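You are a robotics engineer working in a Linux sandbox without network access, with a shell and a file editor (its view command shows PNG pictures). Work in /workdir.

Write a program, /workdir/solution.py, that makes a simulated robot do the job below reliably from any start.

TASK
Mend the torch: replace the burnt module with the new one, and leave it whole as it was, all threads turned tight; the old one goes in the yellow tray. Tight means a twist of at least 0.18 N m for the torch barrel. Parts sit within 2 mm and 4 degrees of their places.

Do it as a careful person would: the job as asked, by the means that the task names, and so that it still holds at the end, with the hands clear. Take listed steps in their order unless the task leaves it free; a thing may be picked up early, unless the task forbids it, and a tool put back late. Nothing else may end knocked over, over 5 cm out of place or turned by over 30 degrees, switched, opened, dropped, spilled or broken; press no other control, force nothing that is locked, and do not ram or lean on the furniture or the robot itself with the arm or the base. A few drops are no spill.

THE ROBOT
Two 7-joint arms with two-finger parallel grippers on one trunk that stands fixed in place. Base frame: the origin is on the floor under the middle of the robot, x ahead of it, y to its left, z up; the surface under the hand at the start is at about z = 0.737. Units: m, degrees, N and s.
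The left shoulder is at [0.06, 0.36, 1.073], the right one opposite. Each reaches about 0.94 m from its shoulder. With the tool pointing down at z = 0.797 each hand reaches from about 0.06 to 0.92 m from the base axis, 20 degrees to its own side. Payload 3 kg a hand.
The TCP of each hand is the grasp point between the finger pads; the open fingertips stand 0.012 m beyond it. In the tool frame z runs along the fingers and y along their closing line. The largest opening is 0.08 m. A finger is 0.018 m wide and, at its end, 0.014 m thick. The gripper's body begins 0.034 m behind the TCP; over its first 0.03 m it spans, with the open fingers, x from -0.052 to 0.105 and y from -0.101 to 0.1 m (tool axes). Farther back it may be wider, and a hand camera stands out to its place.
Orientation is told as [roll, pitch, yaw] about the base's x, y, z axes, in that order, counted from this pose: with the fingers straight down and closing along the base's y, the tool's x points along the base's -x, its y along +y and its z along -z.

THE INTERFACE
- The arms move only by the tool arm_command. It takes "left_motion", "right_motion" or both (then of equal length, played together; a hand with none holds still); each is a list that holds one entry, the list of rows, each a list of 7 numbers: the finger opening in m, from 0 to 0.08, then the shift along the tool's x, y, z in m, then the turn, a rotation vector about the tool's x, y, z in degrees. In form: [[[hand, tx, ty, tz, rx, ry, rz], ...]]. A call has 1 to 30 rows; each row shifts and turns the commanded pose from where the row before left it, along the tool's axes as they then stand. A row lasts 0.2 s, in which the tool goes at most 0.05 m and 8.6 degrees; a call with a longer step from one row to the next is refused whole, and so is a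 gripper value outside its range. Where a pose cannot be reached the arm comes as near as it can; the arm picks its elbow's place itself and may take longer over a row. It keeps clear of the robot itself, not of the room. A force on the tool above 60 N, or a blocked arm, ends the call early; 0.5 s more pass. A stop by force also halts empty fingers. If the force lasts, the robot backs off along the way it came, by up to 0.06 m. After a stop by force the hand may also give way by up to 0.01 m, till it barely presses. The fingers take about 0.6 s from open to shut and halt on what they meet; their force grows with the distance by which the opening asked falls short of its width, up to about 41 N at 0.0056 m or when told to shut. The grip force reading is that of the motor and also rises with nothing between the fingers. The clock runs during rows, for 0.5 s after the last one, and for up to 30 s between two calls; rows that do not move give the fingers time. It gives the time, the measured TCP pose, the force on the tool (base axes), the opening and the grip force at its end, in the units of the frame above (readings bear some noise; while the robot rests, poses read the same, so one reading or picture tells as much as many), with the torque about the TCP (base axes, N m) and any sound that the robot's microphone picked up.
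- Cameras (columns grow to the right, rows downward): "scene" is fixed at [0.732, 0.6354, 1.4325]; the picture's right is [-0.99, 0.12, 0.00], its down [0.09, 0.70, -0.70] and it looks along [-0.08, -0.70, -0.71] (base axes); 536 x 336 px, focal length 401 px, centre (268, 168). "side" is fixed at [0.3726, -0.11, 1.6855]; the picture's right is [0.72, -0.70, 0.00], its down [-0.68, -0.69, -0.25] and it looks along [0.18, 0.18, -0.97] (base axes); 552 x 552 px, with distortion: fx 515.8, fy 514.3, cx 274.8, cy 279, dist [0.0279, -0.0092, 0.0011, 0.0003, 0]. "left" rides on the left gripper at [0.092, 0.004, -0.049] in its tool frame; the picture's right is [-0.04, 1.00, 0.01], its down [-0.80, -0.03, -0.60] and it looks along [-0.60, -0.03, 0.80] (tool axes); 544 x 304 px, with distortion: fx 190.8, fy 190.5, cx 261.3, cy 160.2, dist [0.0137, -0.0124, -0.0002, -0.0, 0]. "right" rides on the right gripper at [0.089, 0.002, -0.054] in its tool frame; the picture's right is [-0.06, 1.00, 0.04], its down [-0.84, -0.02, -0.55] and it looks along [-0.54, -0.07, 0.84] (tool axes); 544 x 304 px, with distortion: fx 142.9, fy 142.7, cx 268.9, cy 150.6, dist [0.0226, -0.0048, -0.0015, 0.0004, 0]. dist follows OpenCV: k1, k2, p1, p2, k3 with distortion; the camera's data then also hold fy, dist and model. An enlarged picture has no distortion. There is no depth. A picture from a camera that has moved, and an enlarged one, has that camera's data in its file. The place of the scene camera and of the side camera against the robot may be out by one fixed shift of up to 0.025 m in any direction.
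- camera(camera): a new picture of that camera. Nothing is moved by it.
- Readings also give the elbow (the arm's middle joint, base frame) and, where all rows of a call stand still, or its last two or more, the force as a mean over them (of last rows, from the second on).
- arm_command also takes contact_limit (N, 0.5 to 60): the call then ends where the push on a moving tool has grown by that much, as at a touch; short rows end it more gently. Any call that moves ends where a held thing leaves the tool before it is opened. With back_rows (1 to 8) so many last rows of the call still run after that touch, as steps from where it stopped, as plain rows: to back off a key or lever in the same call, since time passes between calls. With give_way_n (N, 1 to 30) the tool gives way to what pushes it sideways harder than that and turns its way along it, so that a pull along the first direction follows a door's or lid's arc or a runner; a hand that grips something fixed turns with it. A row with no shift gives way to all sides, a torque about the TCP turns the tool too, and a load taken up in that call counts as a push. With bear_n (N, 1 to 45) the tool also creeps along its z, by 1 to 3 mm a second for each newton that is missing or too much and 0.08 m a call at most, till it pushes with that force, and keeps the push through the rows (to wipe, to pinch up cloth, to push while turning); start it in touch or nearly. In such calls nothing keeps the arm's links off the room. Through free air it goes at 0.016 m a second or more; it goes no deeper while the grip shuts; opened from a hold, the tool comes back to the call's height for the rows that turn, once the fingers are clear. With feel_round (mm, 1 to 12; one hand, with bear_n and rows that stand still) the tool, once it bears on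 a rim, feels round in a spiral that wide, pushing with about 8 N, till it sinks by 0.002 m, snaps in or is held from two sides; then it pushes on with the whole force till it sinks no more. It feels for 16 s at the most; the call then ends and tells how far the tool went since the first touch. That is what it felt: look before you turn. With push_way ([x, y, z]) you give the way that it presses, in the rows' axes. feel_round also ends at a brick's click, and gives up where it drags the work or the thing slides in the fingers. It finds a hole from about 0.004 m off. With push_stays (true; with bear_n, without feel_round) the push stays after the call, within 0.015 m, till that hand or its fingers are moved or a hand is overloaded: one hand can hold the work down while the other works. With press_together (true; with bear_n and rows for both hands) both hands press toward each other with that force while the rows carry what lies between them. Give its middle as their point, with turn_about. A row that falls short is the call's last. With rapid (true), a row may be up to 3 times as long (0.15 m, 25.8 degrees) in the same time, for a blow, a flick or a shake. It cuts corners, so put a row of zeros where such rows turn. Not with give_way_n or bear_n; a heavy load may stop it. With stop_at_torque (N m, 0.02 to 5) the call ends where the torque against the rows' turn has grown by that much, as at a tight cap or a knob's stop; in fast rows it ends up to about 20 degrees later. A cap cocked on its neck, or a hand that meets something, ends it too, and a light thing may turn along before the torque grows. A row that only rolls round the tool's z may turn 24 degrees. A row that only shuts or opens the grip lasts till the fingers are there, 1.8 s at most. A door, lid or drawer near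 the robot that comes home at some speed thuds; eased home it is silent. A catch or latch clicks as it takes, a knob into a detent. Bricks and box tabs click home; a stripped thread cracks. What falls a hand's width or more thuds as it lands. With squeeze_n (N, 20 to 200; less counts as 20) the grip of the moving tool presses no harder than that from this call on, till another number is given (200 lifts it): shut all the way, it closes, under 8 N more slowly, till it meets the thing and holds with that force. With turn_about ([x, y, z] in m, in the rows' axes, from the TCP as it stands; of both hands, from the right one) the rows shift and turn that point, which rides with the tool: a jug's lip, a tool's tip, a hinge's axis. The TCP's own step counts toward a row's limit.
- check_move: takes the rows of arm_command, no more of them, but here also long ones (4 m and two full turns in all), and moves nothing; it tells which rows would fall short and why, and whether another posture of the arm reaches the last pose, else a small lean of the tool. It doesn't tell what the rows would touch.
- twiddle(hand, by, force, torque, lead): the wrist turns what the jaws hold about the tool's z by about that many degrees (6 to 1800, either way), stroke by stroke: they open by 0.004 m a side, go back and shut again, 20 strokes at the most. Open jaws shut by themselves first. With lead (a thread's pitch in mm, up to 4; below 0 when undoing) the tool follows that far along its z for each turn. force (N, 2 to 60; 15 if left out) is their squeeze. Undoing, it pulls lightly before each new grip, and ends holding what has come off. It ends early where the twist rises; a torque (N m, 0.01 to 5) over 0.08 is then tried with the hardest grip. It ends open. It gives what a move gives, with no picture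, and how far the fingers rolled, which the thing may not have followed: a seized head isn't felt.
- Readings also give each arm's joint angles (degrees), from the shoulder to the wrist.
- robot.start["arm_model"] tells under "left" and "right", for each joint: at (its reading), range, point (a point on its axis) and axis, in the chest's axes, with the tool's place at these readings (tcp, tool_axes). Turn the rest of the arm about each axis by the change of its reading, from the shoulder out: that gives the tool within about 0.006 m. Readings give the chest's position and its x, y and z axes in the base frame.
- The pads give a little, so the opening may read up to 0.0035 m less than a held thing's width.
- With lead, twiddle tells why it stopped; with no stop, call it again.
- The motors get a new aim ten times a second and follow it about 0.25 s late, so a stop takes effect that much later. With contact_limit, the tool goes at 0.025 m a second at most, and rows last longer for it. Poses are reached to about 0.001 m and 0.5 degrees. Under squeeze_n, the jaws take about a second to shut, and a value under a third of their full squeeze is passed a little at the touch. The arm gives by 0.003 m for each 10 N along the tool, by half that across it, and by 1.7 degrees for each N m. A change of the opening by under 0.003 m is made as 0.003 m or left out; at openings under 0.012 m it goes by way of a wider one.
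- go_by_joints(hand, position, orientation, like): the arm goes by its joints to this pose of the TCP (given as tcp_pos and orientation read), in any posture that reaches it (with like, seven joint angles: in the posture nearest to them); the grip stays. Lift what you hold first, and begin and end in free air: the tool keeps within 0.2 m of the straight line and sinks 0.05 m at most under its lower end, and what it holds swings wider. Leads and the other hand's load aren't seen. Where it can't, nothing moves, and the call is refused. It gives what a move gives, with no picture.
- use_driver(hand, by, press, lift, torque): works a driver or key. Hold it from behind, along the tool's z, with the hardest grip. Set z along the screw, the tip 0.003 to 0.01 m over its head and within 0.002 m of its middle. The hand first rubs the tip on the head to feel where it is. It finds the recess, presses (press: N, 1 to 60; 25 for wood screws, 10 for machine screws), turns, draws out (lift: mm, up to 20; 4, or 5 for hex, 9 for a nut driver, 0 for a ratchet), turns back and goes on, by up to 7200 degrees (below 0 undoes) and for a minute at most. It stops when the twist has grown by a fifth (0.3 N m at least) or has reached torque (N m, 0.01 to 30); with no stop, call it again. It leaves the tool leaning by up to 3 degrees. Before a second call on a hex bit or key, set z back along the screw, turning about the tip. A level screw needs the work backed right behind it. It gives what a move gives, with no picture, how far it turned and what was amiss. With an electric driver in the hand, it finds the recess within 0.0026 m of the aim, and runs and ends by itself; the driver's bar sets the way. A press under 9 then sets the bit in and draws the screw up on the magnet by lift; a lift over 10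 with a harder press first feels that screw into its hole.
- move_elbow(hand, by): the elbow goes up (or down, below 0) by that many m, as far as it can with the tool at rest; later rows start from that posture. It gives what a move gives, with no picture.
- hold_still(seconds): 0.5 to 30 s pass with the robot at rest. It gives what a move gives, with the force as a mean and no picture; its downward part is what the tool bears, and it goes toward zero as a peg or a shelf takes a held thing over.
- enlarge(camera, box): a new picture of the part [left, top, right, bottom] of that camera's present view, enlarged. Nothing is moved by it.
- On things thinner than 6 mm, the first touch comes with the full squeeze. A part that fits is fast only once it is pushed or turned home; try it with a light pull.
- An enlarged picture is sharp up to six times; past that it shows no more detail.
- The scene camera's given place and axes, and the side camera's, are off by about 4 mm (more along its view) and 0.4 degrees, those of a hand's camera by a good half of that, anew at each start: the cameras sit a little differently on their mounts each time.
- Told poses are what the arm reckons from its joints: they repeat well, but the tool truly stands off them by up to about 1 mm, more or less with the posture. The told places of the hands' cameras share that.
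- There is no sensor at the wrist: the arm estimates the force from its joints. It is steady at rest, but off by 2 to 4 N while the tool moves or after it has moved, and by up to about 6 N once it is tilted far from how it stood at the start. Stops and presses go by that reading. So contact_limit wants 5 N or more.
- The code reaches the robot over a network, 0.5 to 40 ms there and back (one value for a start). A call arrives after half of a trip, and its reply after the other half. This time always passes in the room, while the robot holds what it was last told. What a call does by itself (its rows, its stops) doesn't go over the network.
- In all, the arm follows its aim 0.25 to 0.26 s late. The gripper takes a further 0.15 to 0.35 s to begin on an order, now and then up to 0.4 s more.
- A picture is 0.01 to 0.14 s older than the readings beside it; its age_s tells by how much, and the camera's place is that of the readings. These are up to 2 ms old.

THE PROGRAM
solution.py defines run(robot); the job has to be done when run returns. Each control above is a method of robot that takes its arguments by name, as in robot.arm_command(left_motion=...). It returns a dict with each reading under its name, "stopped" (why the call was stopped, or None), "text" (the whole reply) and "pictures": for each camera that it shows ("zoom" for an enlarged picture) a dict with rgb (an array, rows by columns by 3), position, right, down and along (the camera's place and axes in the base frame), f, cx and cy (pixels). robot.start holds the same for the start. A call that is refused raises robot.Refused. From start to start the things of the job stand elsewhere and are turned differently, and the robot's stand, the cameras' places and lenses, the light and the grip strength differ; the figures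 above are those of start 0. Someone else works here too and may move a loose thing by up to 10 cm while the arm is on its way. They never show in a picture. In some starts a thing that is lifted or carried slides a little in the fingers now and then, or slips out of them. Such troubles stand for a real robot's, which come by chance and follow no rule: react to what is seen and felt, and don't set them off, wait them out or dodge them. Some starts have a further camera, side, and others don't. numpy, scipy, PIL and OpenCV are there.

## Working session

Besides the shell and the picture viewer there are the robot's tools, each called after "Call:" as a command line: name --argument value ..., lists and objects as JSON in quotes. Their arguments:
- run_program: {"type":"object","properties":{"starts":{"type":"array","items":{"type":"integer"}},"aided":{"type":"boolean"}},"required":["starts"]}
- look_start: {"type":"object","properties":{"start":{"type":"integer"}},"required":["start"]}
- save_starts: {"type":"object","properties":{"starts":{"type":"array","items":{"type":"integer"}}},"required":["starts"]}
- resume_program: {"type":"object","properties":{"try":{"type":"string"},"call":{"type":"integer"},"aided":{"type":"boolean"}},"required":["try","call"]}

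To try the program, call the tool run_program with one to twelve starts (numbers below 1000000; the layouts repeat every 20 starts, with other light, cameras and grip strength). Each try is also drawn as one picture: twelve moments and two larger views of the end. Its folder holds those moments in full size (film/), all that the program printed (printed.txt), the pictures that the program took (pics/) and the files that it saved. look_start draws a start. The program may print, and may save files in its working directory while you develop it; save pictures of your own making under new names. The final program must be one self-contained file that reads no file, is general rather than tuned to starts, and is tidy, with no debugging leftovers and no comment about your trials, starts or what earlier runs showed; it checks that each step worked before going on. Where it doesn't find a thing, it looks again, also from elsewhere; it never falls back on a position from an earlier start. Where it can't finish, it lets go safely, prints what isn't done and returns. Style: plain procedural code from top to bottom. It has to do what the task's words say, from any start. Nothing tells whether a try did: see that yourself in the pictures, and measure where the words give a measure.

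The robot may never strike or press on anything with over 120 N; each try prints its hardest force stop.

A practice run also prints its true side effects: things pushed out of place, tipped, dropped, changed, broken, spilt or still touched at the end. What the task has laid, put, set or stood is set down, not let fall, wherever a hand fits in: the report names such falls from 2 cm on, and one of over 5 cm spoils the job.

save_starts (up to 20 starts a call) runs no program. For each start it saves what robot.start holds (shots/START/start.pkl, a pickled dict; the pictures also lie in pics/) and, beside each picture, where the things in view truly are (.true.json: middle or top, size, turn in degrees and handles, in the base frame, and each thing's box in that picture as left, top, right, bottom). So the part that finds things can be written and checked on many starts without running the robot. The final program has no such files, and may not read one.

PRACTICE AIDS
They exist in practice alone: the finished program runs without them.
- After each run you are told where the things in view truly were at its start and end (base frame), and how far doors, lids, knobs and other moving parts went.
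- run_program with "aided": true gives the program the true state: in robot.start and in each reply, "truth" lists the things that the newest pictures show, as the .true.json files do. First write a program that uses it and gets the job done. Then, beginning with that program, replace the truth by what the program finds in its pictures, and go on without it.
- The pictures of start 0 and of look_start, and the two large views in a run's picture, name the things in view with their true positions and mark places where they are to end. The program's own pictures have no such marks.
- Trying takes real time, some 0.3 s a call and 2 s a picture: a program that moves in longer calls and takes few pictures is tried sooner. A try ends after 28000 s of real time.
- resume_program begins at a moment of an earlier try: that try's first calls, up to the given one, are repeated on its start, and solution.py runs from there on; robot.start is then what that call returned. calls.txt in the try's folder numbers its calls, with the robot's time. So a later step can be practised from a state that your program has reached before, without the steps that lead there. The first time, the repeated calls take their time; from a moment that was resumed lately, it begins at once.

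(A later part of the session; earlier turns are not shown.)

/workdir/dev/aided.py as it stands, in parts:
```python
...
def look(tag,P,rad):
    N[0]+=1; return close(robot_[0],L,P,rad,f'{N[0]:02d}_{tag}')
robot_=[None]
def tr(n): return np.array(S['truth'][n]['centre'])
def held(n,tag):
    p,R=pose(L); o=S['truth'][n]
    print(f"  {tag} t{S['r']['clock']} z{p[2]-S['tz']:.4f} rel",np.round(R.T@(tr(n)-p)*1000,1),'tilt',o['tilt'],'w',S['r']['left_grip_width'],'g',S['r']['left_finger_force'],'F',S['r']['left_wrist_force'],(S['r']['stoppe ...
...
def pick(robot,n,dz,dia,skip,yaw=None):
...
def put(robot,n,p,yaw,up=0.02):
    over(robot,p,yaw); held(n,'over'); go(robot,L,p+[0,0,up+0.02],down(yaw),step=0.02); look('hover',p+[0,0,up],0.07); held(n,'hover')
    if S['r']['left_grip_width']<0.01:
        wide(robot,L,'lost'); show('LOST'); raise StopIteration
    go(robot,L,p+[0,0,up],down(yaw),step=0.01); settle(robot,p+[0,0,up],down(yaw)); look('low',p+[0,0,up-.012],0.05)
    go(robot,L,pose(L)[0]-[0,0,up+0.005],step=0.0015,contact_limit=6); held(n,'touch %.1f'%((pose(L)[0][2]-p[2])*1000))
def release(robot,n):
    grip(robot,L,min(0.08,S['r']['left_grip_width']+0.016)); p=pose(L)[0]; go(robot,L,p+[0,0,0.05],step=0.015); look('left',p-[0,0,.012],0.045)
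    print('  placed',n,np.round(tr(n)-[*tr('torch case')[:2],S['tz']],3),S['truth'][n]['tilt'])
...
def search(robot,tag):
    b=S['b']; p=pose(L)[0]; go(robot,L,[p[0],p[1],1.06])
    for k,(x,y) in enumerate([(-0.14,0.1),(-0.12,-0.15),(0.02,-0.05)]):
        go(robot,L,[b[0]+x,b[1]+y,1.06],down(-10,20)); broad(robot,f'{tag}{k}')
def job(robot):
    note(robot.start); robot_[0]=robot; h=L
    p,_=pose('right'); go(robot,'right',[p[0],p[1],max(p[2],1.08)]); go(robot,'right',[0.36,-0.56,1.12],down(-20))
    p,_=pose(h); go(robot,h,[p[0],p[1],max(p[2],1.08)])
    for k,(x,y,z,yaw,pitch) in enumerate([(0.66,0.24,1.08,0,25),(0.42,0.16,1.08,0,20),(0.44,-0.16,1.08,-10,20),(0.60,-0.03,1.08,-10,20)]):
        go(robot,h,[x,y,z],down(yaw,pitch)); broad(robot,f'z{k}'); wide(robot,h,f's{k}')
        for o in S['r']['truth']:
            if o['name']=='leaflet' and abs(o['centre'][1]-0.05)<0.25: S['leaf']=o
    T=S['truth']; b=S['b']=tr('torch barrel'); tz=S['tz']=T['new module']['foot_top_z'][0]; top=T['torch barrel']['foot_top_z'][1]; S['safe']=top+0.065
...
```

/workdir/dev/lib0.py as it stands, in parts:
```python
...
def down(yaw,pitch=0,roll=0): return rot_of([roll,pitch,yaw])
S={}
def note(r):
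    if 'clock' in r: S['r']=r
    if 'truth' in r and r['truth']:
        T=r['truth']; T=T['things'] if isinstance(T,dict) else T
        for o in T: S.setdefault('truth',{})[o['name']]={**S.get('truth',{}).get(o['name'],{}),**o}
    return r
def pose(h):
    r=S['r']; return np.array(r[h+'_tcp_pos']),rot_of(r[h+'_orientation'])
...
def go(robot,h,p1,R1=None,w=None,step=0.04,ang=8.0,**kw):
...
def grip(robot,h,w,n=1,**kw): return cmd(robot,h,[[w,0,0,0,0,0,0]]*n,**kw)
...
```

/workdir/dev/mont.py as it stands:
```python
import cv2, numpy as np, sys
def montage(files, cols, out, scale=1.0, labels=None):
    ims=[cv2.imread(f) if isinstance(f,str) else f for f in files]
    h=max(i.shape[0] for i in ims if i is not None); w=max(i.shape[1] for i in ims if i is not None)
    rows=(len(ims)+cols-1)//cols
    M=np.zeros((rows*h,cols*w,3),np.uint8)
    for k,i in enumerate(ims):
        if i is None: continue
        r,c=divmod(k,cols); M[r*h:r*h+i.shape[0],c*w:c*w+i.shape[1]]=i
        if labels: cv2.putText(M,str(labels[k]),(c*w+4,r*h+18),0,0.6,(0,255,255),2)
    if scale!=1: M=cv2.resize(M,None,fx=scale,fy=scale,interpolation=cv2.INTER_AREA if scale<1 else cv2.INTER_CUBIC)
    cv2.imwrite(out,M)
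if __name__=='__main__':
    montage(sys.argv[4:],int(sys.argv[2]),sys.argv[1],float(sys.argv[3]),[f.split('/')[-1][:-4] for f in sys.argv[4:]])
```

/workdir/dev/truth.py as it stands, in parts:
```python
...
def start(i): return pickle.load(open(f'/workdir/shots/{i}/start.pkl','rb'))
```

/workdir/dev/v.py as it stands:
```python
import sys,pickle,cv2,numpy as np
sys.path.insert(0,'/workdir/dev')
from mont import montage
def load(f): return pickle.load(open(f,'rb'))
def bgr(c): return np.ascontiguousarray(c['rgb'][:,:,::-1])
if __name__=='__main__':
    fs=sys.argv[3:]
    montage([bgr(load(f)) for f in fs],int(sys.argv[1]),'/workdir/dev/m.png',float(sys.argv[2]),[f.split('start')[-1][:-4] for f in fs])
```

View /workdir/dev/m.png

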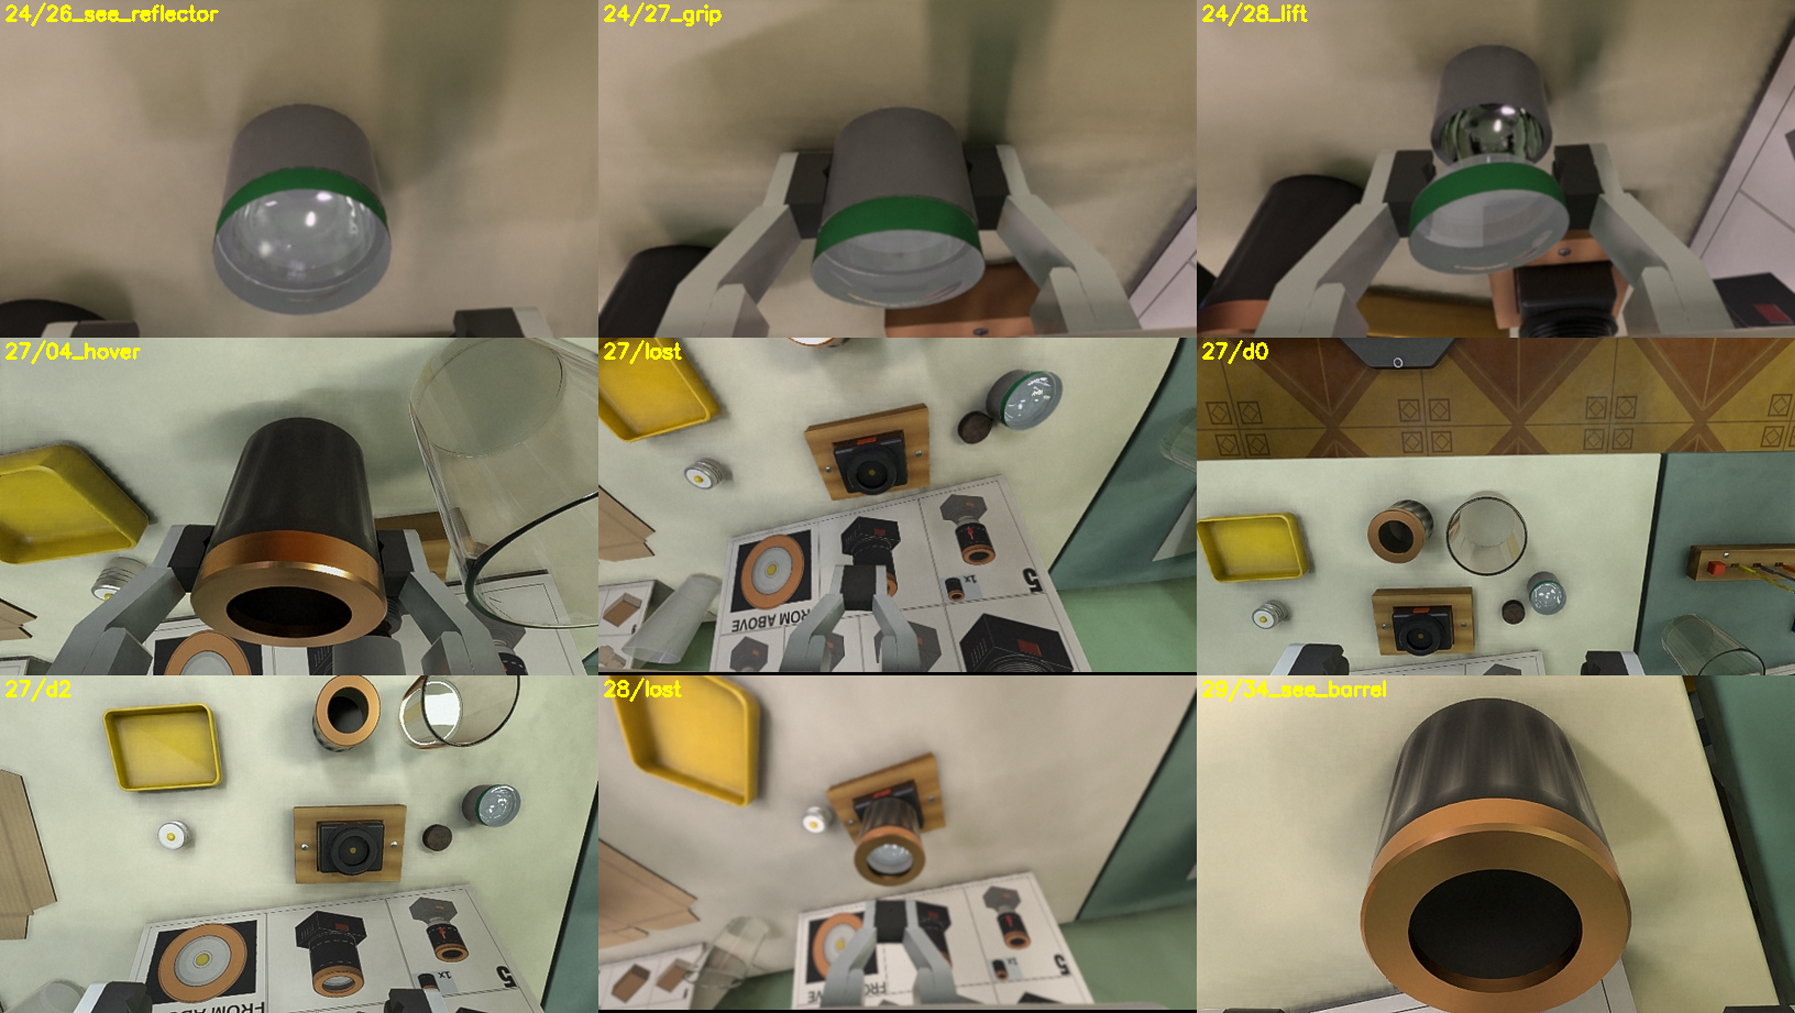

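```bash
cd /workdir
python3 - <<'E'
import pickle,numpy as np
for i in (20,22,24,27,33):
    c=pickle.load(open(f'runs/012_start{i}/07_see_reflector.pkl','rb'))
    print(i,{n:o['size'] for n,o in c['truth'].items() if 'torch' in n or 'module' in n})
print(c['truth']['torch lens']); print({k:v for k,v in c.items() if k not in('rgb','truth')})
s=pickle.load(open('shots/0/start.pkl','rb')); print([j['range'] for j in s['arm_model']['left']['joints']] if 'joints' in s['arm_model']['left'] else s['arm_model']['left'].keys())
E
grep -n "" runs/012_start20/calls.txt | sed -n '150,175p' | cut -c1-110; grep placed runs/012_start20/log.txt
```

```text
20 {'new module': [0.03, 0.03, 0.029], 'torch reflector': [0.043, 0.043, 0.029], 'torch lens': [0.043, 0.043, 0.019], 'torch barrel': [0.058, 0.058, 0.063], 'torch case': [0.07, 0.057, 0.048], 'burnt module': [0.03, 0.03, 0.029]}
22 {'new module': [0.03, 0.03, 0.029], 'torch reflector': [0.043, 0.043, 0.029], 'torch lens': [0.043, 0.043, 0.019], 'torch barrel': [0.058, 0.058, 0.063], 'burnt module': [0.03, 0.03, 0.029], 'torch case': [0.07, 0.057, 0.048]}
24 {'new module': [0.027, 0.027, 0.026], 'torch reflector': [0.039, 0.039, 0.026], 'torch lens': [0.039, 0.039, 0.017], 'torch barrel': [0.052, 0.052, 0.057], 'burnt module': [0.027, 0.027, 0.026], 'torch case': [0.064, 0.052, 0.044]}
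27 {'new module': [0.031, 0.031, 0.029], 'torch reflector': [0.044, 0.044, 0.029], 'torch lens': [0.044, 0.044, 0.019], 'torch barrel': [0.059, 0.059, 0.064], 'burnt module': [0.031, 0.031, 0.029], 'torch case': [0.072, 0.058, 0.049]}
33 {'new module': [0.031, 0.031, 0.03], 'torch reflector': [0.045, 0.045, 0.03], 'torch lens': [0.045, 0.045, 0.019], 'torch barrel': [0.06, 0.06, 0.066], 'torch case': [0.073, 0.06, 0.05], 'burnt module': [0.031, 0.031, 0.03]}
{'name': 'torch lens', 'centre': [0.44, 0.043, 0.849], 'size': [0.045, 0.045, 0.019], 'yaw': -95.0, 'tilt': 0, 'foot_top_z': [0.84, 0.859]}
{'position': array([0.3537, 0.0743, 0.9336]), 'right': array([0.4114, 0.9095, 0.0595]), 'down': array([ 0.739 , -0.3711,  0.5622]), 'along': array([ 0.5334, -0.1874, -0.8248]), 'f': 493.1, 'cx': 272.9, 'cy': 114.4, 'age_s': 0.028, 'pose': (array([0.4396, 0.0425, 0.8833]), array([[-0.94205602,  0.33544819,  0.00222967],
       [ 0.33545106,  0.94205704,  0.00105873],
       [-0.00174533,  0.00174533, -0.99999695]])), 'hand': 'left', 'width': 0.0643, 'joints': [22.4, 9.7, 17.0, 138.6, -5.5, 32.1, 24.3]}
dict_keys(['at', 'range', 'point', 'axis', 'slides', 'tcp', 'tool_axes'])
150:150 184.2 s arm_command
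151:151 184.2 s enlarge
152:152 185.8 s arm_command
153:153 185.8 s enlarge
154:154 189.5 s arm_command
155:155 190.6 s arm_command
156:156 190.7 s camera
157:157 190.7 s enlarge
158:158 192.0 s arm_command
159:159 192.8 s arm_command
160:160 193.5 s arm_command
161:161 194.2 s arm_command
162:162 194.9 s arm_command
163:163 195.6 s arm_command
164:164 197.7 s arm_command
165:165 197.8 s enlarge
166:166 199.5 s arm_command
167:167 199.5 s enlarge
168:168 200.8 s arm_command
169:169 203.3 s arm_command
170:170 204.6 s arm_command
171:171 204.6 s enlarge
172:172 205.7 s arm_command
173:173 206.5 s arm_command
174:174 207.2 s arm_command
175:175 208.0 s arm_command
  placed torch barrel [-0.13   0.     0.031] 0
  placed torch reflector [-0.11  -0.119  0.014] 0
  placed burnt module [ 0.011 -0.183  0.019] 0
  placed new module [0.    0.001 0.061] 0
  placed torch reflector [0.    0.001 0.08 ] 0
  placed torch barrel [0.    0.    0.076] 0
```

```bash
cd /workdir && python3 -c "
import pickle
s=pickle.load(open('shots/0/start.pkl','rb')); print(s['arm_model']['left']['range'])"
cat > dev/p_tip.py <<'E'
def can(robot,p1,R1):
    p,R=pose(L); rv=np.degrees(Rot.from_matrix(R.T@R1).as_rotvec())
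    return 'every row' in robot.check_move(left_motion=[[[0.05,*map(float,R.T@(np.array(p1)-p)),*map(float,rv)]]])['text']
def tell(n): o=S['truth'][n]; print('   ',n,np.round(tr(n)-[0,0,S['tz']],3),'tilt',o['tilt'],'yaw',o['yaw'],'foot',round(o['foot_top_z'][0]-S['tz'],3))
def tip(robot,n,dia,yaw,k,at=None):
    tz=S['tz']; p=tr(n); p[2]=max(p[2],tz+0.018); w=min(0.08,dia+0.02)
    go(robot,L,p+[0,0,0.09],down(yaw,-20),w=w); go(robot,L,p+[0,0,.01],step=0.015); go(robot,L,p,down(yaw,-20),step=0.003,contact_limit=6); print('in',(S['r']['stopped'] or '')[:20])
    grip(robot,L,0,squeeze_n=25); go(robot,L,p+[0,0,0.03],step=0.01)
    if at is not None: p[:2]=at
    go(robot,L,p+[0,0,0.03],down(yaw,50)); go(robot,L,p-[0,0,.02],step=0.002,contact_limit=6); held(n,'touch'); print(S['r']['left_orientation'],S['r']['left_moment']); tell(n)
    grip(robot,L,w); go(robot,L,pose(L)[0]+[0,0,0.07],step=0.015); go(robot,L,p+[0,0,0.08],down(yaw)); look(f'{n.split()[-1]}{k}',tr(n),0.06); tell(n)
    go(robot,L,p+[0,0,0.12],down(yaw+50,15)); look(f'{n.split()[-1]}{k}b',tr(n),0.06); tell(n)
def run(robot):
    note(robot.start); robot_[0]=robot; S['wleft']=0.05
    if 'left' not in robot.start.get('pictures',{}):
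        r=note(robot.hold_still(seconds=0.5)); robot.start.update(r); robot.start['pictures']=note(robot.camera(camera=L))['pictures']
    T=S['truth']; S['b']=tr('torch case'); tz=S['tz']=T['new module']['foot_top_z'][0]
    for xy in [(0.3,0.2),(0.3,-0.1),(0.45,0.2),(0.45,0),(0.45,-0.15),(0.6,0.2),(0.6,0)]:
        print(xy,[y for y in (-150,-120,-90,-60,-30,0,30,60,90) if can(robot,[*xy,tz+0.02],down(y,50))])
    for k in range(4):
        tip(robot,'torch barrel',0.058,-90,k,(0.48,0.12))
        if k<2: search(robot,f'b{k}_')
E
cat dev/lib0.py dev/aided.py dev/p_tip.py > solution.py
```

```text
[[-164.0, 164.0], [-99.0, 99.0], [-164.0, 164.0], [6.0, 174.0], [-164.0, 164.0], [-33.0, 179.0], [-209.0, 119.0]]
```

Call:
resume_program --try "012_start20" --call 152 --aided true

```text
start 20: the program ran to its end; ended at 285 s after 131 calls; force stops 0; side effects: none; picture: runs/013_start20/film.png
truly, at the start (base frame, m): new module middle [0.529, -0.153, 0.751], turned -42.0 degrees; torch reflector middle [0.627, 0.13, 0.817], turned -88.0 degrees; torch lens middle [0.627, 0.13, 0.835], turned -88.0 degrees; torch barrel middle [0.627, 0.13, 0.814], turned 71.0 degrees; yellow tray top [0.636, -0.053, 0.741], turned -92.0 degrees; tumbler middle [0.553, 0.271, 0.783], turned 91.0 degrees; torch case middle [0.627, 0.13, 0.767], turned -88.0 degrees; wire middle [0.536, 0.52, 0.829], turned to 0.0 degrees (shut 0.0, open 80.0); wire middle [0.537, 0.52, 0.805], turned to -0.0 degrees (shut 0.0, open 80.0); flat brown box lid flap middle [0.63, -0.257, 0.738], turned to 0.0 degrees (shut 90.0, open 0.0); leaflet middle [0.844, 0.179, 0.869], turned -86.0 degrees; red lock peg middle [0.539, 0.492, 0.758], turned -88.0 degrees; wire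 middle [0.535, 0.548, 0.829], turned to 0.0 degrees (shut 0.0, open 80.0); flat brown box lid middle [0.634, -0.351, 0.738], turned to 0.0 degrees (shut 90.0, open 0.0); wire middle [0.536, 0.548, 0.805], turned to -0.0 degrees (shut 0.0, open 80.0); thick yellow wire middle [0.538, 0.52, 0.767], turned -88.0 degrees
truly, at the end (base frame, m): new module middle [0.529, -0.153, 0.751], turned -42.0 degrees; torch reflector middle [0.517, 0.011, 0.751], turned -18.0 degrees; torch lens middle [0.517, 0.011, 0.769], turned -18.0 degrees; torch barrel middle [0.482, 0.122, 0.768], turned 16.0 degrees; burnt module middle [0.638, -0.053, 0.756], turned -71.0 degrees; yellow tray top [0.636, -0.053, 0.741], turned -92.0 degrees; torch case middle [0.627, 0.13, 0.767], turned -88.0 degrees; tumbler middle [0.553, 0.271, 0.783], turned 91.0 degrees; yellow tray middle [0.636, -0.053, 0.749], turned -92.0 degrees; leaflet middle [0.844, 0.179, 0.869], turned -86.0 degrees; red lock peg middle [0.539, 0.492, 0.758], turned -88.0 degrees; wire middle [0.536, 0.52, 0.829], turned to 0.0 degrees (shut 0.0, open 80.0); wire middle [0.537, 0.52, 0.805], turned to -0.0 degrees (shut 0.0, open 80.0); flat brown box left side middle [0.522, -0.556, 0.738], turned to 0.0 degrees (shut 90.0, open 0.0); thick yellow wire middle [0.538, 0.52, 0.767], turned -88.0 degrees; flat brown box left back ear middle [0.519, -0.453, 0.738], turned to 0.0 degrees (shut 90.0, open 0.0)
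truly, parts that move: wire turns from 0 (shut) to 80 (open) degrees: 0 at the start, 0 to 0 on the way, 0 at the end; wire turns from 0 (shut) to 80 (open) degrees: -0 at the start, -0 to -0 on the way, -0 at the end; flat brown box lid flap turns from 90 (shut) to 0 (open) degrees: 0 at the start, 0 to 0 on the way, 0 at the end; wire turns from 0 (shut) to 80 (open) degrees: 0 at the start, 0 to 0 on the way, 0 at the end; flat brown box lid turns from 90 (shut) to 0 (open) degrees: 0 at the start, 0 to 0 on the way, 0 at the end; wire turns from 0 (shut) to 80 (open) degrees: -0 at the start, -0 to -0 on the way, -0 at the end; wire turns from 0 (shut) to 80 (open) degrees: 0 at the start, 0 to 0 on the way, 0 at the end; flat brown box left side turns from 90 (shut) to 0 (open) degrees: 0 at the start, 0 to 0 on the way, 0 at the end
(0.3, 0.2) [-150, -120, -90, -60, -30, 0, 30, 60, 90]
(0.3, -0.1) [-150, -120, -90, -60, -30, 0, 30, 60, 90]
(0.45, 0.2) [-150, -120, -90, -60, -30, 0, 30, 60, 90]
(0.45, 0) [-150, -120, -90, -60, -30, 0, 30, 60, 90]
(0.45, -0.15) [-150, -120, -90, 0, 30, 60, 90]
(0.6, 0.2) [-150, -120, -90, -60, -30, 0, 30, 60, 90]
(0.6, 0) [-150, -120, -90, 30, 60, 90]
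in stopped in row 4 (le
  touch t203.6 z0.0397 rel [ 1.5 -0.1  4.4] tilt 70 w 0.0577 g 23.8 F [-0.7, -0.2, 2.9] stopped in row 13 (left hand): the force on the tool changed by as muc []
[-0.3, 49.7, -90.3] [0.03, -0.05, -0.3]
    torch barrel [0.48  0.125 0.038] tilt 70 yaw 8.0 foot -0.009
    torch barrel [0.482 0.143 0.029] tilt 90 yaw 0.0 foot -0.008
    torch barrel [0.482 0.143 0.029] tilt 90 yaw 0.0 foot -0.008
in 
  touch t231.5 z0.0403 rel [0.  0.3 2.1] tilt 160 w 0.0567 g 24.0 F [-1.3, -1.5, 2.6] stopped in row 12 (left hand): the force on the tool changed by as muc []
[0.1, 49.9, -89.8] [0.13, -0.33, -0.27]
    torch barrel [0.48  0.122 0.039] tilt 160 yaw -15.0 foot -0.003
    torch barrel [0.48  0.125 0.031] tilt 180 yaw -15.0 foot 0.0
    torch barrel [0.48  0.125 0.031] tilt 180 yaw -15.0 foot 0.0
in stopped in row 4 (le
  touch t258.8 z0.0389 rel [ 1.4 -0.   4.7] tilt 110 w 0.0571 g 20.9 F [-0.7, -1.3, 2.0] stopped in row 14 (left hand): the force on the tool changed by as muc []
[0.4, 49.9, -89.9] [0.08, -0.15, -0.33]
    torch barrel [0.48  0.124 0.037] tilt 110 yaw -5.0 foot -0.007
    torch barrel [0.477 0.131 0.029] tilt 90 yaw -1.0 foot -0.004
    torch barrel [0.477 0.131 0.029] tilt 90 yaw -1.0 foot -0.004
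in 
  touch t278.7 z0.0399 rel [-0.2  0.2  1.2] tilt 20 w 0.0567 g 25.1 F [-1.4, -2.2, 2.2] stopped in row 13 (left hand): the force on the tool changed by as muc []
[0.5, 50.0, -89.6] [0.12, -0.11, -0.31]
    torch barrel [0.481 0.12  0.039] tilt 20 yaw 10.0 foot -0.002
    torch barrel [0.482 0.122 0.031] tilt 0 yaw 16.0 foot 0.0
    torch barrel [0.482 0.122 0.031] tilt 0 yaw 16.0 foot 0.0
```

```bash
cd /workdir
python3 - <<'E'
s=open('dev/p_tip.py').read()
i=s.index("    for xy in [(0.3,0.2)")
s=s[:i]+"""    for k in range(4):
        tip(robot,'new module',0.03,-90,k,(0.49,-0.12))
        if k<2: search(robot,f'n{k}_')
    for k in range(4):
        tip(robot,'torch reflector',0.043,-90,k,(0.50,0.0)); tell('torch lens')
        if k<2: search(robot,f'r{k}_')
    p=tr('torch lens')
    for k,y in enumerate((-90,0)): go(robot,L,p+[0,0,0.08],down(y)); look(f'lens{k}',p,0.05)
"""
s=s.replace("p[2]=max(p[2],tz+0.018)","p[2]=max(p[2],tz+0.017)")
open('dev/p_tip2.py','w').write(s)
E
cat dev/lib0.py dev/aided.py dev/p_tip2.py > solution.py
```

```text
(no output)
```

Call:
resume_program --try "012_start20" --call 152 --aided true

```text
start 20: the program ran to its end; ended at 386 s after 138 calls; force stops 0; side effects: none; picture: runs/014_start20/film.png
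truly, at the start (base frame, m): new module middle [0.529, -0.153, 0.751], turned -42.0 degrees; torch reflector middle [0.627, 0.13, 0.817], turned -88.0 degrees; torch lens middle [0.627, 0.13, 0.835], turned -88.0 degrees; torch barrel middle [0.627, 0.13, 0.814], turned 71.0 degrees; yellow tray top [0.636, -0.053, 0.741], turned -92.0 degrees; tumbler middle [0.553, 0.271, 0.783], turned 91.0 degrees; torch case middle [0.627, 0.13, 0.767], turned -88.0 degrees; wire middle [0.536, 0.52, 0.829], turned to 0.0 degrees (shut 0.0, open 80.0); wire middle [0.537, 0.52, 0.805], turned to -0.0 degrees (shut 0.0, open 80.0); flat brown box lid flap middle [0.63, -0.257, 0.738], turned to 0.0 degrees (shut 90.0, open 0.0); leaflet middle [0.844, 0.179, 0.869], turned -86.0 degrees; red lock peg middle [0.539, 0.492, 0.758], turned -88.0 degrees; wire middle [0.535, 0.548, 0.829], turned to 0.0 degrees (shut 0.0, open 80.0); flat brown box lid middle [0.634, -0.351, 0.738], turned to 0.0 degrees (shut 90.0, open 0.0); wire middle [0.536, 0.548, 0.805], turned to -0.0 degrees (shut 0.0, open 80.0); thick yellow wire middle [0.538, 0.52, 0.767], turned -88.0 degrees
truly, at the end (base frame, m): new module middle [0.495, -0.124, 0.752], turned 1.0 degrees; torch reflector middle [0.506, 0.003, 0.751], turned -17.0 degrees; torch lens middle [0.506, 0.001, 0.771], turned 40.0 degrees; torch barrel middle [0.508, 0.131, 0.768], turned 19.0 degrees; burnt module middle [0.638, -0.053, 0.756], turned -71.0 degrees; yellow tray top [0.636, -0.053, 0.741], turned -92.0 degrees; yellow tray middle [0.636, -0.053, 0.749], turned -92.0 degrees; torch case middle [0.627, 0.13, 0.767], turned -88.0 degrees; tumbler middle [0.553, 0.271, 0.783], turned 91.0 degrees; flat brown box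 lid flap middle [0.63, -0.257, 0.738], turned to 0.0 degrees (shut 90.0, open 0.0); flat brown box left lid wing middle [0.525, -0.352, 0.738], turned to 0.0 degrees (shut 90.0, open 0.0); leaflet middle [0.844, 0.179, 0.869], turned -86.0 degrees; flat brown box lid middle [0.634, -0.351, 0.738], turned to 0.0 degrees (shut 90.0, open 0.0); flat brown box left side middle [0.522, -0.556, 0.738], turned to 0.0 degrees (shut 90.0, open 0.0); flat brown box left back ear middle [0.519, -0.453, 0.738], turned to 0.0 degrees (shut 90.0, open 0.0); flat brown box left front ear middle [0.526, -0.661, 0.738], turned to -0.0 degrees (shut 90.0, open 0.0)
truly, parts that move: wire turns from 0 (shut) to 80 (open) degrees: 0 at the start, 0 to 0 on the way, 0 at the end; wire turns from 0 (shut) to 80 (open) degrees: -0 at the start, -0 to -0 on the way, -0 at the end; flat brown box lid flap turns from 90 (shut) to 0 (open) degrees: 0 at the start, 0 to 0 on the way, 0 at the end; wire turns from 0 (shut) to 80 (open) degrees: 0 at the start, 0 to 0 on the way, 0 at the end; flat brown box lid turns from 90 (shut) to 0 (open) degrees: 0 at the start, 0 to 0 on the way, 0 at the end; wire turns from 0 (shut) to 80 (open) degrees: -0 at the start, -0 to -0 on the way, -0 at the end; flat brown box left side turns from 90 (shut) to 0 (open) degrees: 0 at the start, 0 to 0 on the way, 0 at the end; flat brown box left back ear turns from 90 (shut) to 0 (open) degrees: 0 at the start, 0 to 0 on the way, 0 at the end
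.0 foot 0.0
    new module [ 0.431 -0.241  0.014] tilt 0 yaw -27.0 foot 0.0
    new module [ 0.431 -0.241  0.014] tilt 0 yaw -27.0 foot 0.0
in 
  touch t288.4 z0.0202 rel [-0.5  0.1  2.8] tilt 70 w 0.0297 g 24.2 F [-0.3, -2.5, 2.8] stopped in row 16 (left hand): the force on the tool changed by as muc []
[0.5, 50.2, -89.8] [0.21, -0.18, -0.15]
    new module [ 0.49  -0.118  0.018] tilt 70 yaw -10.0 foot -0.006
    new module [ 0.495 -0.124  0.015] tilt 90 yaw 1.0 foot -0.006
    new module [ 0.495 -0.124  0.015] tilt 90 yaw 1.0 foot -0.006
in stopped in row 3 (le
  touch t306.4 z0.0429 rel [-17.8   0.8  23.8] tilt 0 w 0.0419 g 24.4 F [0.8, -3.1, 1.6] stopped in row 5 (left hand): the force on the tool changed by as much []
[0.1, 50.1, -89.7] [0.26, -0.11, -0.05]
    torch reflector [0.501 0.006 0.014] tilt 0 yaw -18.0 foot 0.0
    torch reflector [0.5   0.007 0.014] tilt 0 yaw -18.0 foot 0.0
    torch reflector [0.5   0.007 0.014] tilt 0 yaw -18.0 foot 0.0
    torch lens [0.501 0.006 0.032] tilt 0 yaw -4.0 foot 0.022
in stopped in row 2 (le
  touch t331.3 z0.0441 rel [-20.5   0.3  22.4] tilt 0 w 0.0421 g 23.3 F [-0.5, -1.4, 1.7] stopped in row 4 (left hand): the force on the tool changed by as much []
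[0.1, 50.1, -90.0] [0.15, -0.13, -0.15]
    torch reflector [0.5   0.004 0.014] tilt 0 yaw -17.0 foot 0.0
    torch reflector [0.5   0.003 0.014] tilt 0 yaw -17.0 foot 0.0
    torch reflector [0.5   0.003 0.014] tilt 0 yaw -17.0 foot 0.0
    torch lens [0.5   0.006 0.035] tilt 17 yaw -17.0 foot 0.018
in stopped in row 2 (le
  touch t356.7 z0.0433 rel [-20.5   2.   21.2] tilt 0 w 0.0424 g 23.5 F [-0.7, -1.2, 2.5] stopped in row 5 (left hand): the force on the tool changed by as much []
[0.8, 50.0, -89.1] [0.22, -0.3, -0.24]
    torch reflector [0.502 0.003 0.014] tilt 0 yaw -17.0 foot 0.0
    torch reflector [0.502 0.003 0.014] tilt 0 yaw -17.0 foot 0.0
    torch reflector [0.502 0.003 0.014] tilt 0 yaw -17.0 foot 0.0
    torch lens [0.502 0.006 0.038] tilt 67 yaw -2.0 foot 0.008
in stopped in row 2 (le
  touch t374.7 z0.0429 rel [-19.9   3.1  21.2] tilt 0 w 0.0426 g 23.3 F [-1.2, -1.3, 2.6] stopped in row 5 (left hand): the force on the tool changed by as much []
[0.6, 50.1, -89.8] [0.04, -0.22, -0.3]
    torch reflector [0.504 0.003 0.014] tilt 0 yaw -17.0 foot 0.0
    torch reflector [0.506 0.003 0.014] tilt 0 yaw -17.0 foot 0.0
    torch reflector [0.506 0.003 0.014] tilt 0 yaw -17.0 foot 0.0
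    torch lens [0.506 0.001 0.034] tilt 180 yaw 40.0 foot 0.025
```

```bash
cd /workdir && head -19 runs/014_start20/printed.txt | grep -v '^\[' | cut -c1-110; python3 dev/v.py 4 0.85 runs/013_start20/{01_barrel0,02_barrel0b,03_barrel1,05_barrel2}.pkl runs/014_start20/{01_module0,02_module0b,03_module1,04_module1b,05_module2,09_reflector0,11_reflector1,13_reflector2,15_reflector3,17_lens0,n0_1}.pkl runs/013_start20/b0_0.pkl
```

```text
in 
  touch t203.1 z0.0199 rel [0.2 0.2 3.1] tilt 70 w 0.0298 g 24.5 F [-1.3, -0.6, 2.2] stopped in row 16 (left h
    new module [ 0.491 -0.117  0.018] tilt 70 yaw -17.0 foot -0.006
    new module [ 0.485 -0.123  0.015] tilt 90 yaw -1.0 foot -0.004
    new module [ 0.485 -0.123  0.015] tilt 90 yaw -1.0 foot -0.004
in 
  touch t233.0 z0.0157 rel [-0.1  0.   2.5] tilt 159 w 0.0288 g 24.7 F [-1.3, -0.8, 2.6] stopped in row 19 (le
    new module [ 0.49  -0.12   0.014] tilt 159 yaw 19.0 foot -0.006
    new module [ 0.479 -0.122  0.   ] tilt 180 yaw 19.0 foot -0.014
    new module [ 0.475 -0.124  0.   ] tilt 180 yaw 19.0 foot -0.014
in 
  touch t266.7 z0.0149 rel [-77.9 -59.2 -91.1] tilt 0 w 0.0 g 38.1 F [-1.4, -1.0, 2.5] stopped in row 19 (left
    new module [ 0.431 -0.241  0.014] tilt 0 yaw -27.0 foot 0.0
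    new module [ 0.431 -0.241  0.014] tilt 0 yaw -27.0 foot 0.0
    new module [ 0.431 -0.241  0.014] tilt 0 yaw -27.0 foot 0.0
in 
```

View /workdir/dev/m.png

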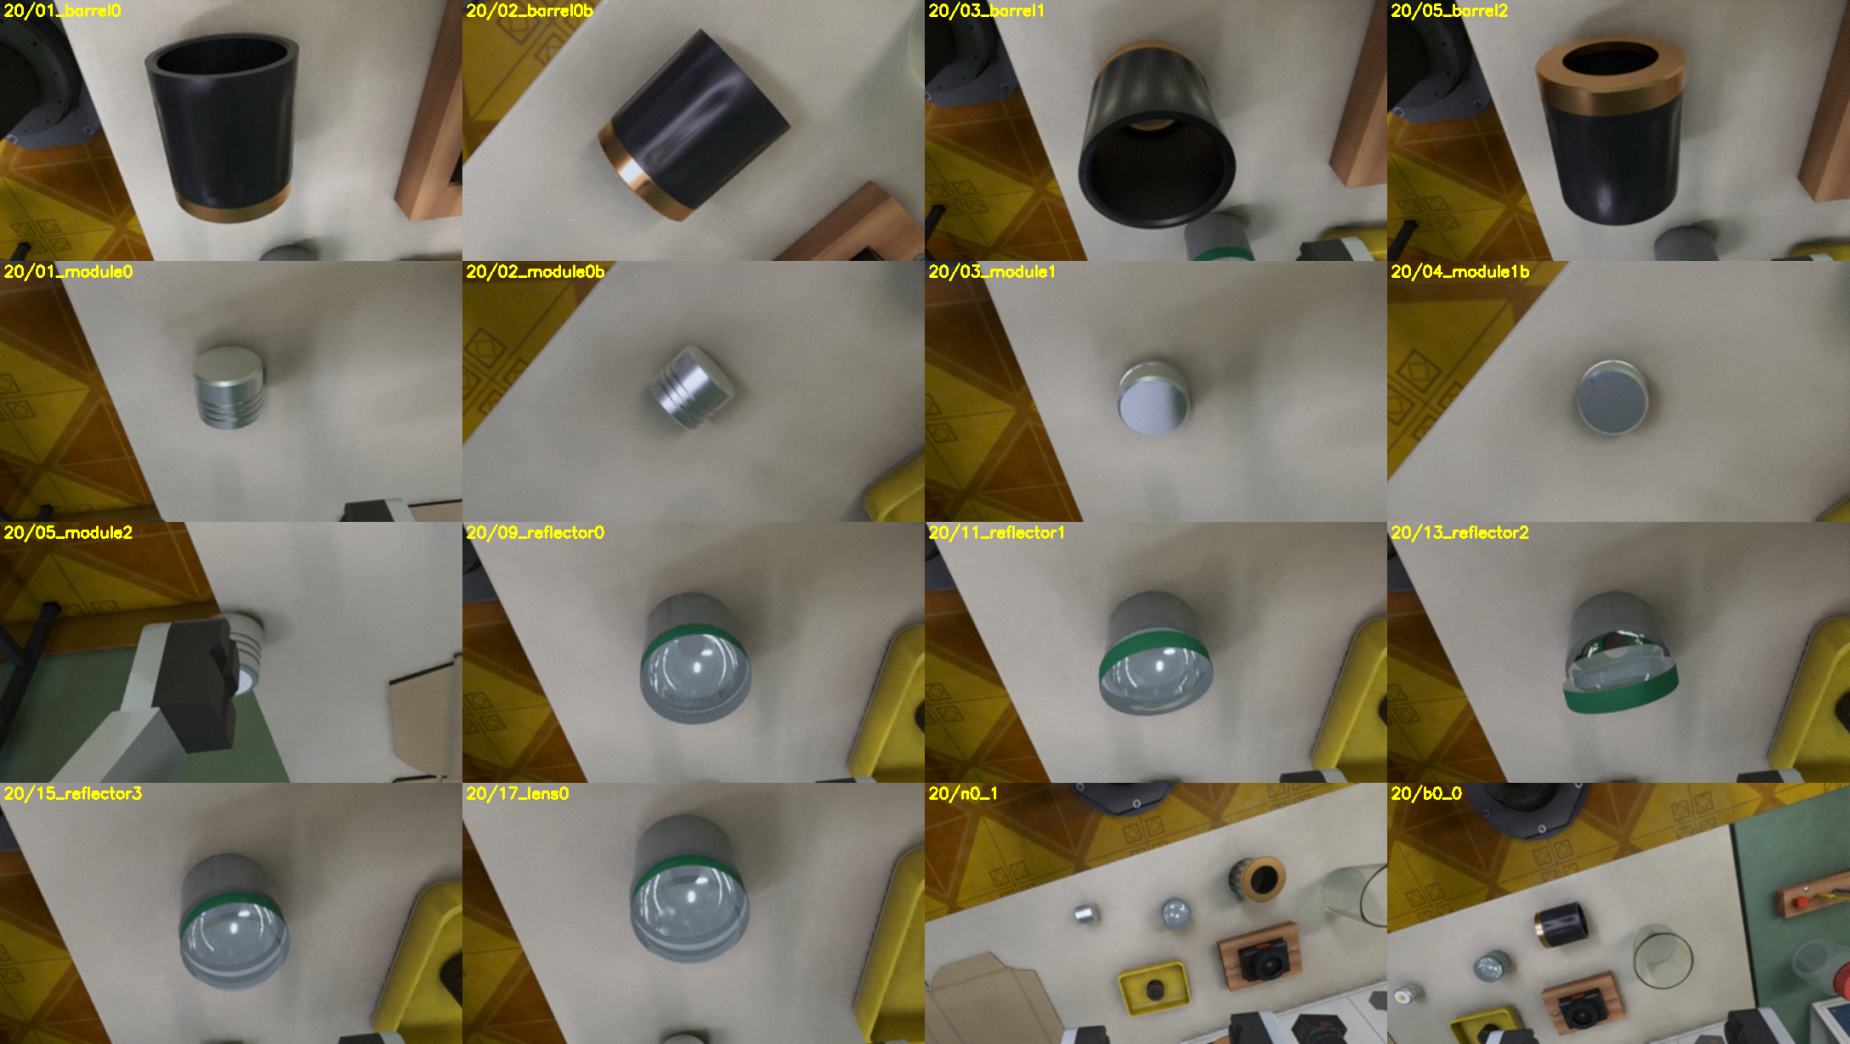

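```bash
cd /workdir
python3 - <<'E'
s=open('dev/p_tip.py').read()
i=s.index("    for xy in [(0.3,0.2)")
s=s[:i]+"""    for k in range(2): tip(robot,'new module',0.03,-90,k,(0.51,-0.17))
    n='new module'
    for k in range(4): note(robot.hold_still(seconds=2)); look('sunk',tr(n),0.05); tell(n)
    p=tr(n); p[2]=tz+0.0135; go(robot,L,p+[0,0,0.04],down(-90),w=0.06); look('sunk',tr(n),0.05); p[:2]=tr(n)[:2]; go(robot,L,p,down(-90),step=0.01)
    grip(robot,L,0,squeeze_n=25); look('sunkgrip',p,0.05); held(n,'grip'); go(robot,L,p+[0,0,0.04],step=0.005); look('sunklift',p+[0,0,.03],0.05); held(n,'lift')
    go(robot,L,p+[0,0,0.04],down(-90,58)); go(robot,L,p-[0,0,.01],step=0.002,contact_limit=6); held(n,'touch'); tell(n)
    grip(robot,L,0.05); go(robot,L,pose(L)[0]+[0,0,0.12],step=0.015); go(robot,L,p+[0,0,0.13],down(-90)); look('x',p,0.06); tell(n)
    S['safe']=tz+0.13
    for n,dz,to in(('torch lens',0.006,(0.61,0.24)),('torch reflector',0.002,(0.48,-0.04))):
        pick(robot,n,dz,0.043,[],-20); put(robot,n,np.array([*((0.47,-0.12) if 'lens' in n else to),tz+0.014]),-20,0.012); release(robot,n); tell(n)
    for k in range(4):
        tip(robot,'torch reflector',0.043,0,k,(0.49,-0.02))
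        if k<2: search(robot,f'r{k}_')
"""
s=s.replace("p[2]=max(p[2],tz+0.018)","p[2]=max(p[2],tz+0.017)").replace("; print(S['r']['left_orientation'],S['r']['left_moment'])","")
s=s.replace("def run(robot):","def job(robot):")
open('dev/p_tip3.py','w').write(s)
E
cat dev/lib0.py dev/aided.py dev/p_tip3.py > solution.py
```

```text
(no output)
```

Call:
resume_program --try "012_start20" --call 152 --aided true

```text
start 20: the program ran to its end; ended at 288 s after 76 calls; force stops 1, the hardest at 88 N; side effects: none; picture: runs/015_start20/film.png
truly, at the start (base frame, m): new module middle [0.529, -0.153, 0.751], turned -42.0 degrees; torch reflector middle [0.627, 0.13, 0.817], turned -88.0 degrees; torch lens middle [0.627, 0.13, 0.835], turned -88.0 degrees; torch barrel middle [0.627, 0.13, 0.814], turned 71.0 degrees; yellow tray top [0.636, -0.053, 0.741], turned -92.0 degrees; tumbler middle [0.553, 0.271, 0.783], turned 91.0 degrees; torch case middle [0.627, 0.13, 0.767], turned -88.0 degrees; wire middle [0.536, 0.52, 0.829], turned to 0.0 degrees (shut 0.0, open 80.0); wire middle [0.537, 0.52, 0.805], turned to -0.0 degrees (shut 0.0, open 80.0); flat brown box lid flap middle [0.63, -0.257, 0.738], turned to 0.0 degrees (shut 90.0, open 0.0); leaflet middle [0.844, 0.179, 0.869], turned -86.0 degrees; red lock peg middle [0.539, 0.492, 0.758], turned -88.0 degrees; wire middle [0.535, 0.548, 0.829], turned to 0.0 degrees (shut 0.0, open 80.0); flat brown box lid middle [0.634, -0.351, 0.738], turned to 0.0 degrees (shut 90.0, open 0.0); wire middle [0.536, 0.548, 0.805], turned to -0.0 degrees (shut 0.0, open 80.0); thick yellow wire middle [0.538, 0.52, 0.767], turned -88.0 degrees
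truly, at the end (base frame, m): new module middle [0.431, 0.055, 0.737], turned 38.0 degrees; torch reflector middle [0.472, -0.123, 0.751], turned -17.0 degrees; torch lens middle [0.471, -0.123, 0.769], turned -16.0 degrees; torch barrel middle [0.497, 0.13, 0.768], turned 23.0 degrees; burnt module middle [0.638, -0.053, 0.756], turned -71.0 degrees; yellow tray top [0.636, -0.053, 0.741], turned -92.0 degrees; torch case middle [0.627, 0.13, 0.767], turned -88.0 degrees; leaflet middle [0.844, 0.179, 0.869], turned -86.0 degrees; yellow tray middle [0.636, -0.053, 0.749], turned -92.0 degrees; tumbler middle [0.553, 0.271, 0.783], turned 91.0 degrees; flat brown box left side middle [0.522, -0.556, 0.738], turned to 0.0 degrees (shut 90.0, open 0.0); flat brown box left back ear middle [0.519, -0.453, 0.738], turned to 0.0 degrees (shut 90.0, open 0.0); flat brown box left front ear middle [0.526, -0.661, 0.738], turned to -0.0 degrees (shut 90.0, open 0.0)
truly, parts that move: wire turns from 0 (shut) to 80 (open) degrees: 0 at the start, 0 to 0 on the way, 0 at the end; wire turns from 0 (shut) to 80 (open) degrees: -0 at the start, -0 to -0 on the way, -0 at the end; flat brown box lid flap turns from 90 (shut) to 0 (open) degrees: 0 at the start, 0 to 0 on the way, 0 at the end; wire turns from 0 (shut) to 80 (open) degrees: 0 at the start, 0 to 0 on the way, 0 at the end; flat brown box lid turns from 90 (shut) to 0 (open) degrees: 0 at the start, 0 to 0 on the way, 0 at the end; wire turns from 0 (shut) to 80 (open) degrees: -0 at the start, -0 to -0 on the way, -0 at the end; flat brown box left side turns from 90 (shut) to 0 (open) degrees: 0 at the start, 0 to 0 on the way, 0 at the end; flat brown box left back ear turns from 90 (shut) to 0 (open) degrees: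 0 at the start, 0 to 0 on the way, 0 at the end
LOST
```

```bash
cd /workdir && sed -e 's/ g [0-9.]* F / /' runs/015_start20/log.txt | cut -c1-100 | tail -n +10; ls runs/015_start20 | tr '\n' ' '
```

```text
    new module [ 0.493 -0.186  0.   ] tilt 180 yaw 32.0 foot -0.014
    new module [ 0.48  -0.191  0.   ] tilt 180 yaw 32.0 foot -0.015
    new module [ 0.477 -0.194  0.   ] tilt 180 yaw 32.0 foot -0.014
    new module [ 0.473 -0.197  0.   ] tilt 180 yaw 32.0 foot -0.014
    new module [ 0.469 -0.203  0.001] tilt 180 yaw 32.0 foot -0.014
  grip t244.7 z0.0127 rel [42.5 -6.1 12.9] tilt 179 w 0.0 [-0.8, 0.7, 0.2]  []
  lift t247.0 z0.0539 rel [53.6 -6.9 54. ] tilt 179 w 0.0 [-0.9, -0.4, 0.3]  []
  touch t254.2 z0.0154 rel [59.3 -5.1 58.9] tilt 179 w 0.0 [-1.6, -1.3, 2.2] stopped in row 25 (left
    new module [ 0.455 -0.121  0.   ] tilt 179 yaw 36.0 foot -0.015
    new module [ 0.452 -0.091  0.   ] tilt 179 yaw 36.0 foot -0.015
  grip torch lens t268.6 z0.0380 rel [-0.7  0.9  6. ] tilt 0 w 0.0424 [-0.8, -0.3, 0.3]  []
  lift t270.4 z0.0677 rel [-0.6  0.6  5.7] tilt 0 w 0.0424 [0.2, -1.2, -0.8]  []
  over t273.0 z0.1304 rel [-0.4  0.3  6.4] tilt 1 w 0.0424 [-0.6, -0.2, -0.4]  []
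  hover t274.5 z0.0458 rel [-0.6  0.8  5.8] tilt 1 w 0.0424 [-1.4, -0.7, 0.3]  []
UNEXPECTED t 276.6 p [0.472, -0.1217, 0.7686] o [0.1, -0.4, -20.0] F [-1.0, -0.7, 1.5] M [0.16, -0.1
after {'new module': ([0.436, 0.037, 0.737], 38.0, 179, [0.722, 0.752]), 'reflector': ([0.473, -0.12
['clock: 276.6', "left joints allow a turn about the tool's z of: [270.0, -120.0]", 'stops so far: 1
DROPPED {'new module': ([0.431, 0.055, 0.737], 38.0, 179, [0.722, 0.752]), 'reflector': ([0.472, -0.
01_module0.pkl 02_module0b.pkl 03_module1.pkl 04_module1b.pkl 05_sunk.pkl 06_sunk.pkl 07_sunk.pkl 08_sunk.pkl 09_sunk.pkl 10_sunkgrip.pkl 11_sunklift.pkl 12_x.pkl 13_see_lens.pkl 14_grip.pkl 15_lift.pkl 16_hover.pkl calls.txt d0.pkl d1.pkl d2.pkl film film.png log.txt lost.pkl pics printed.txt solution.py 
```

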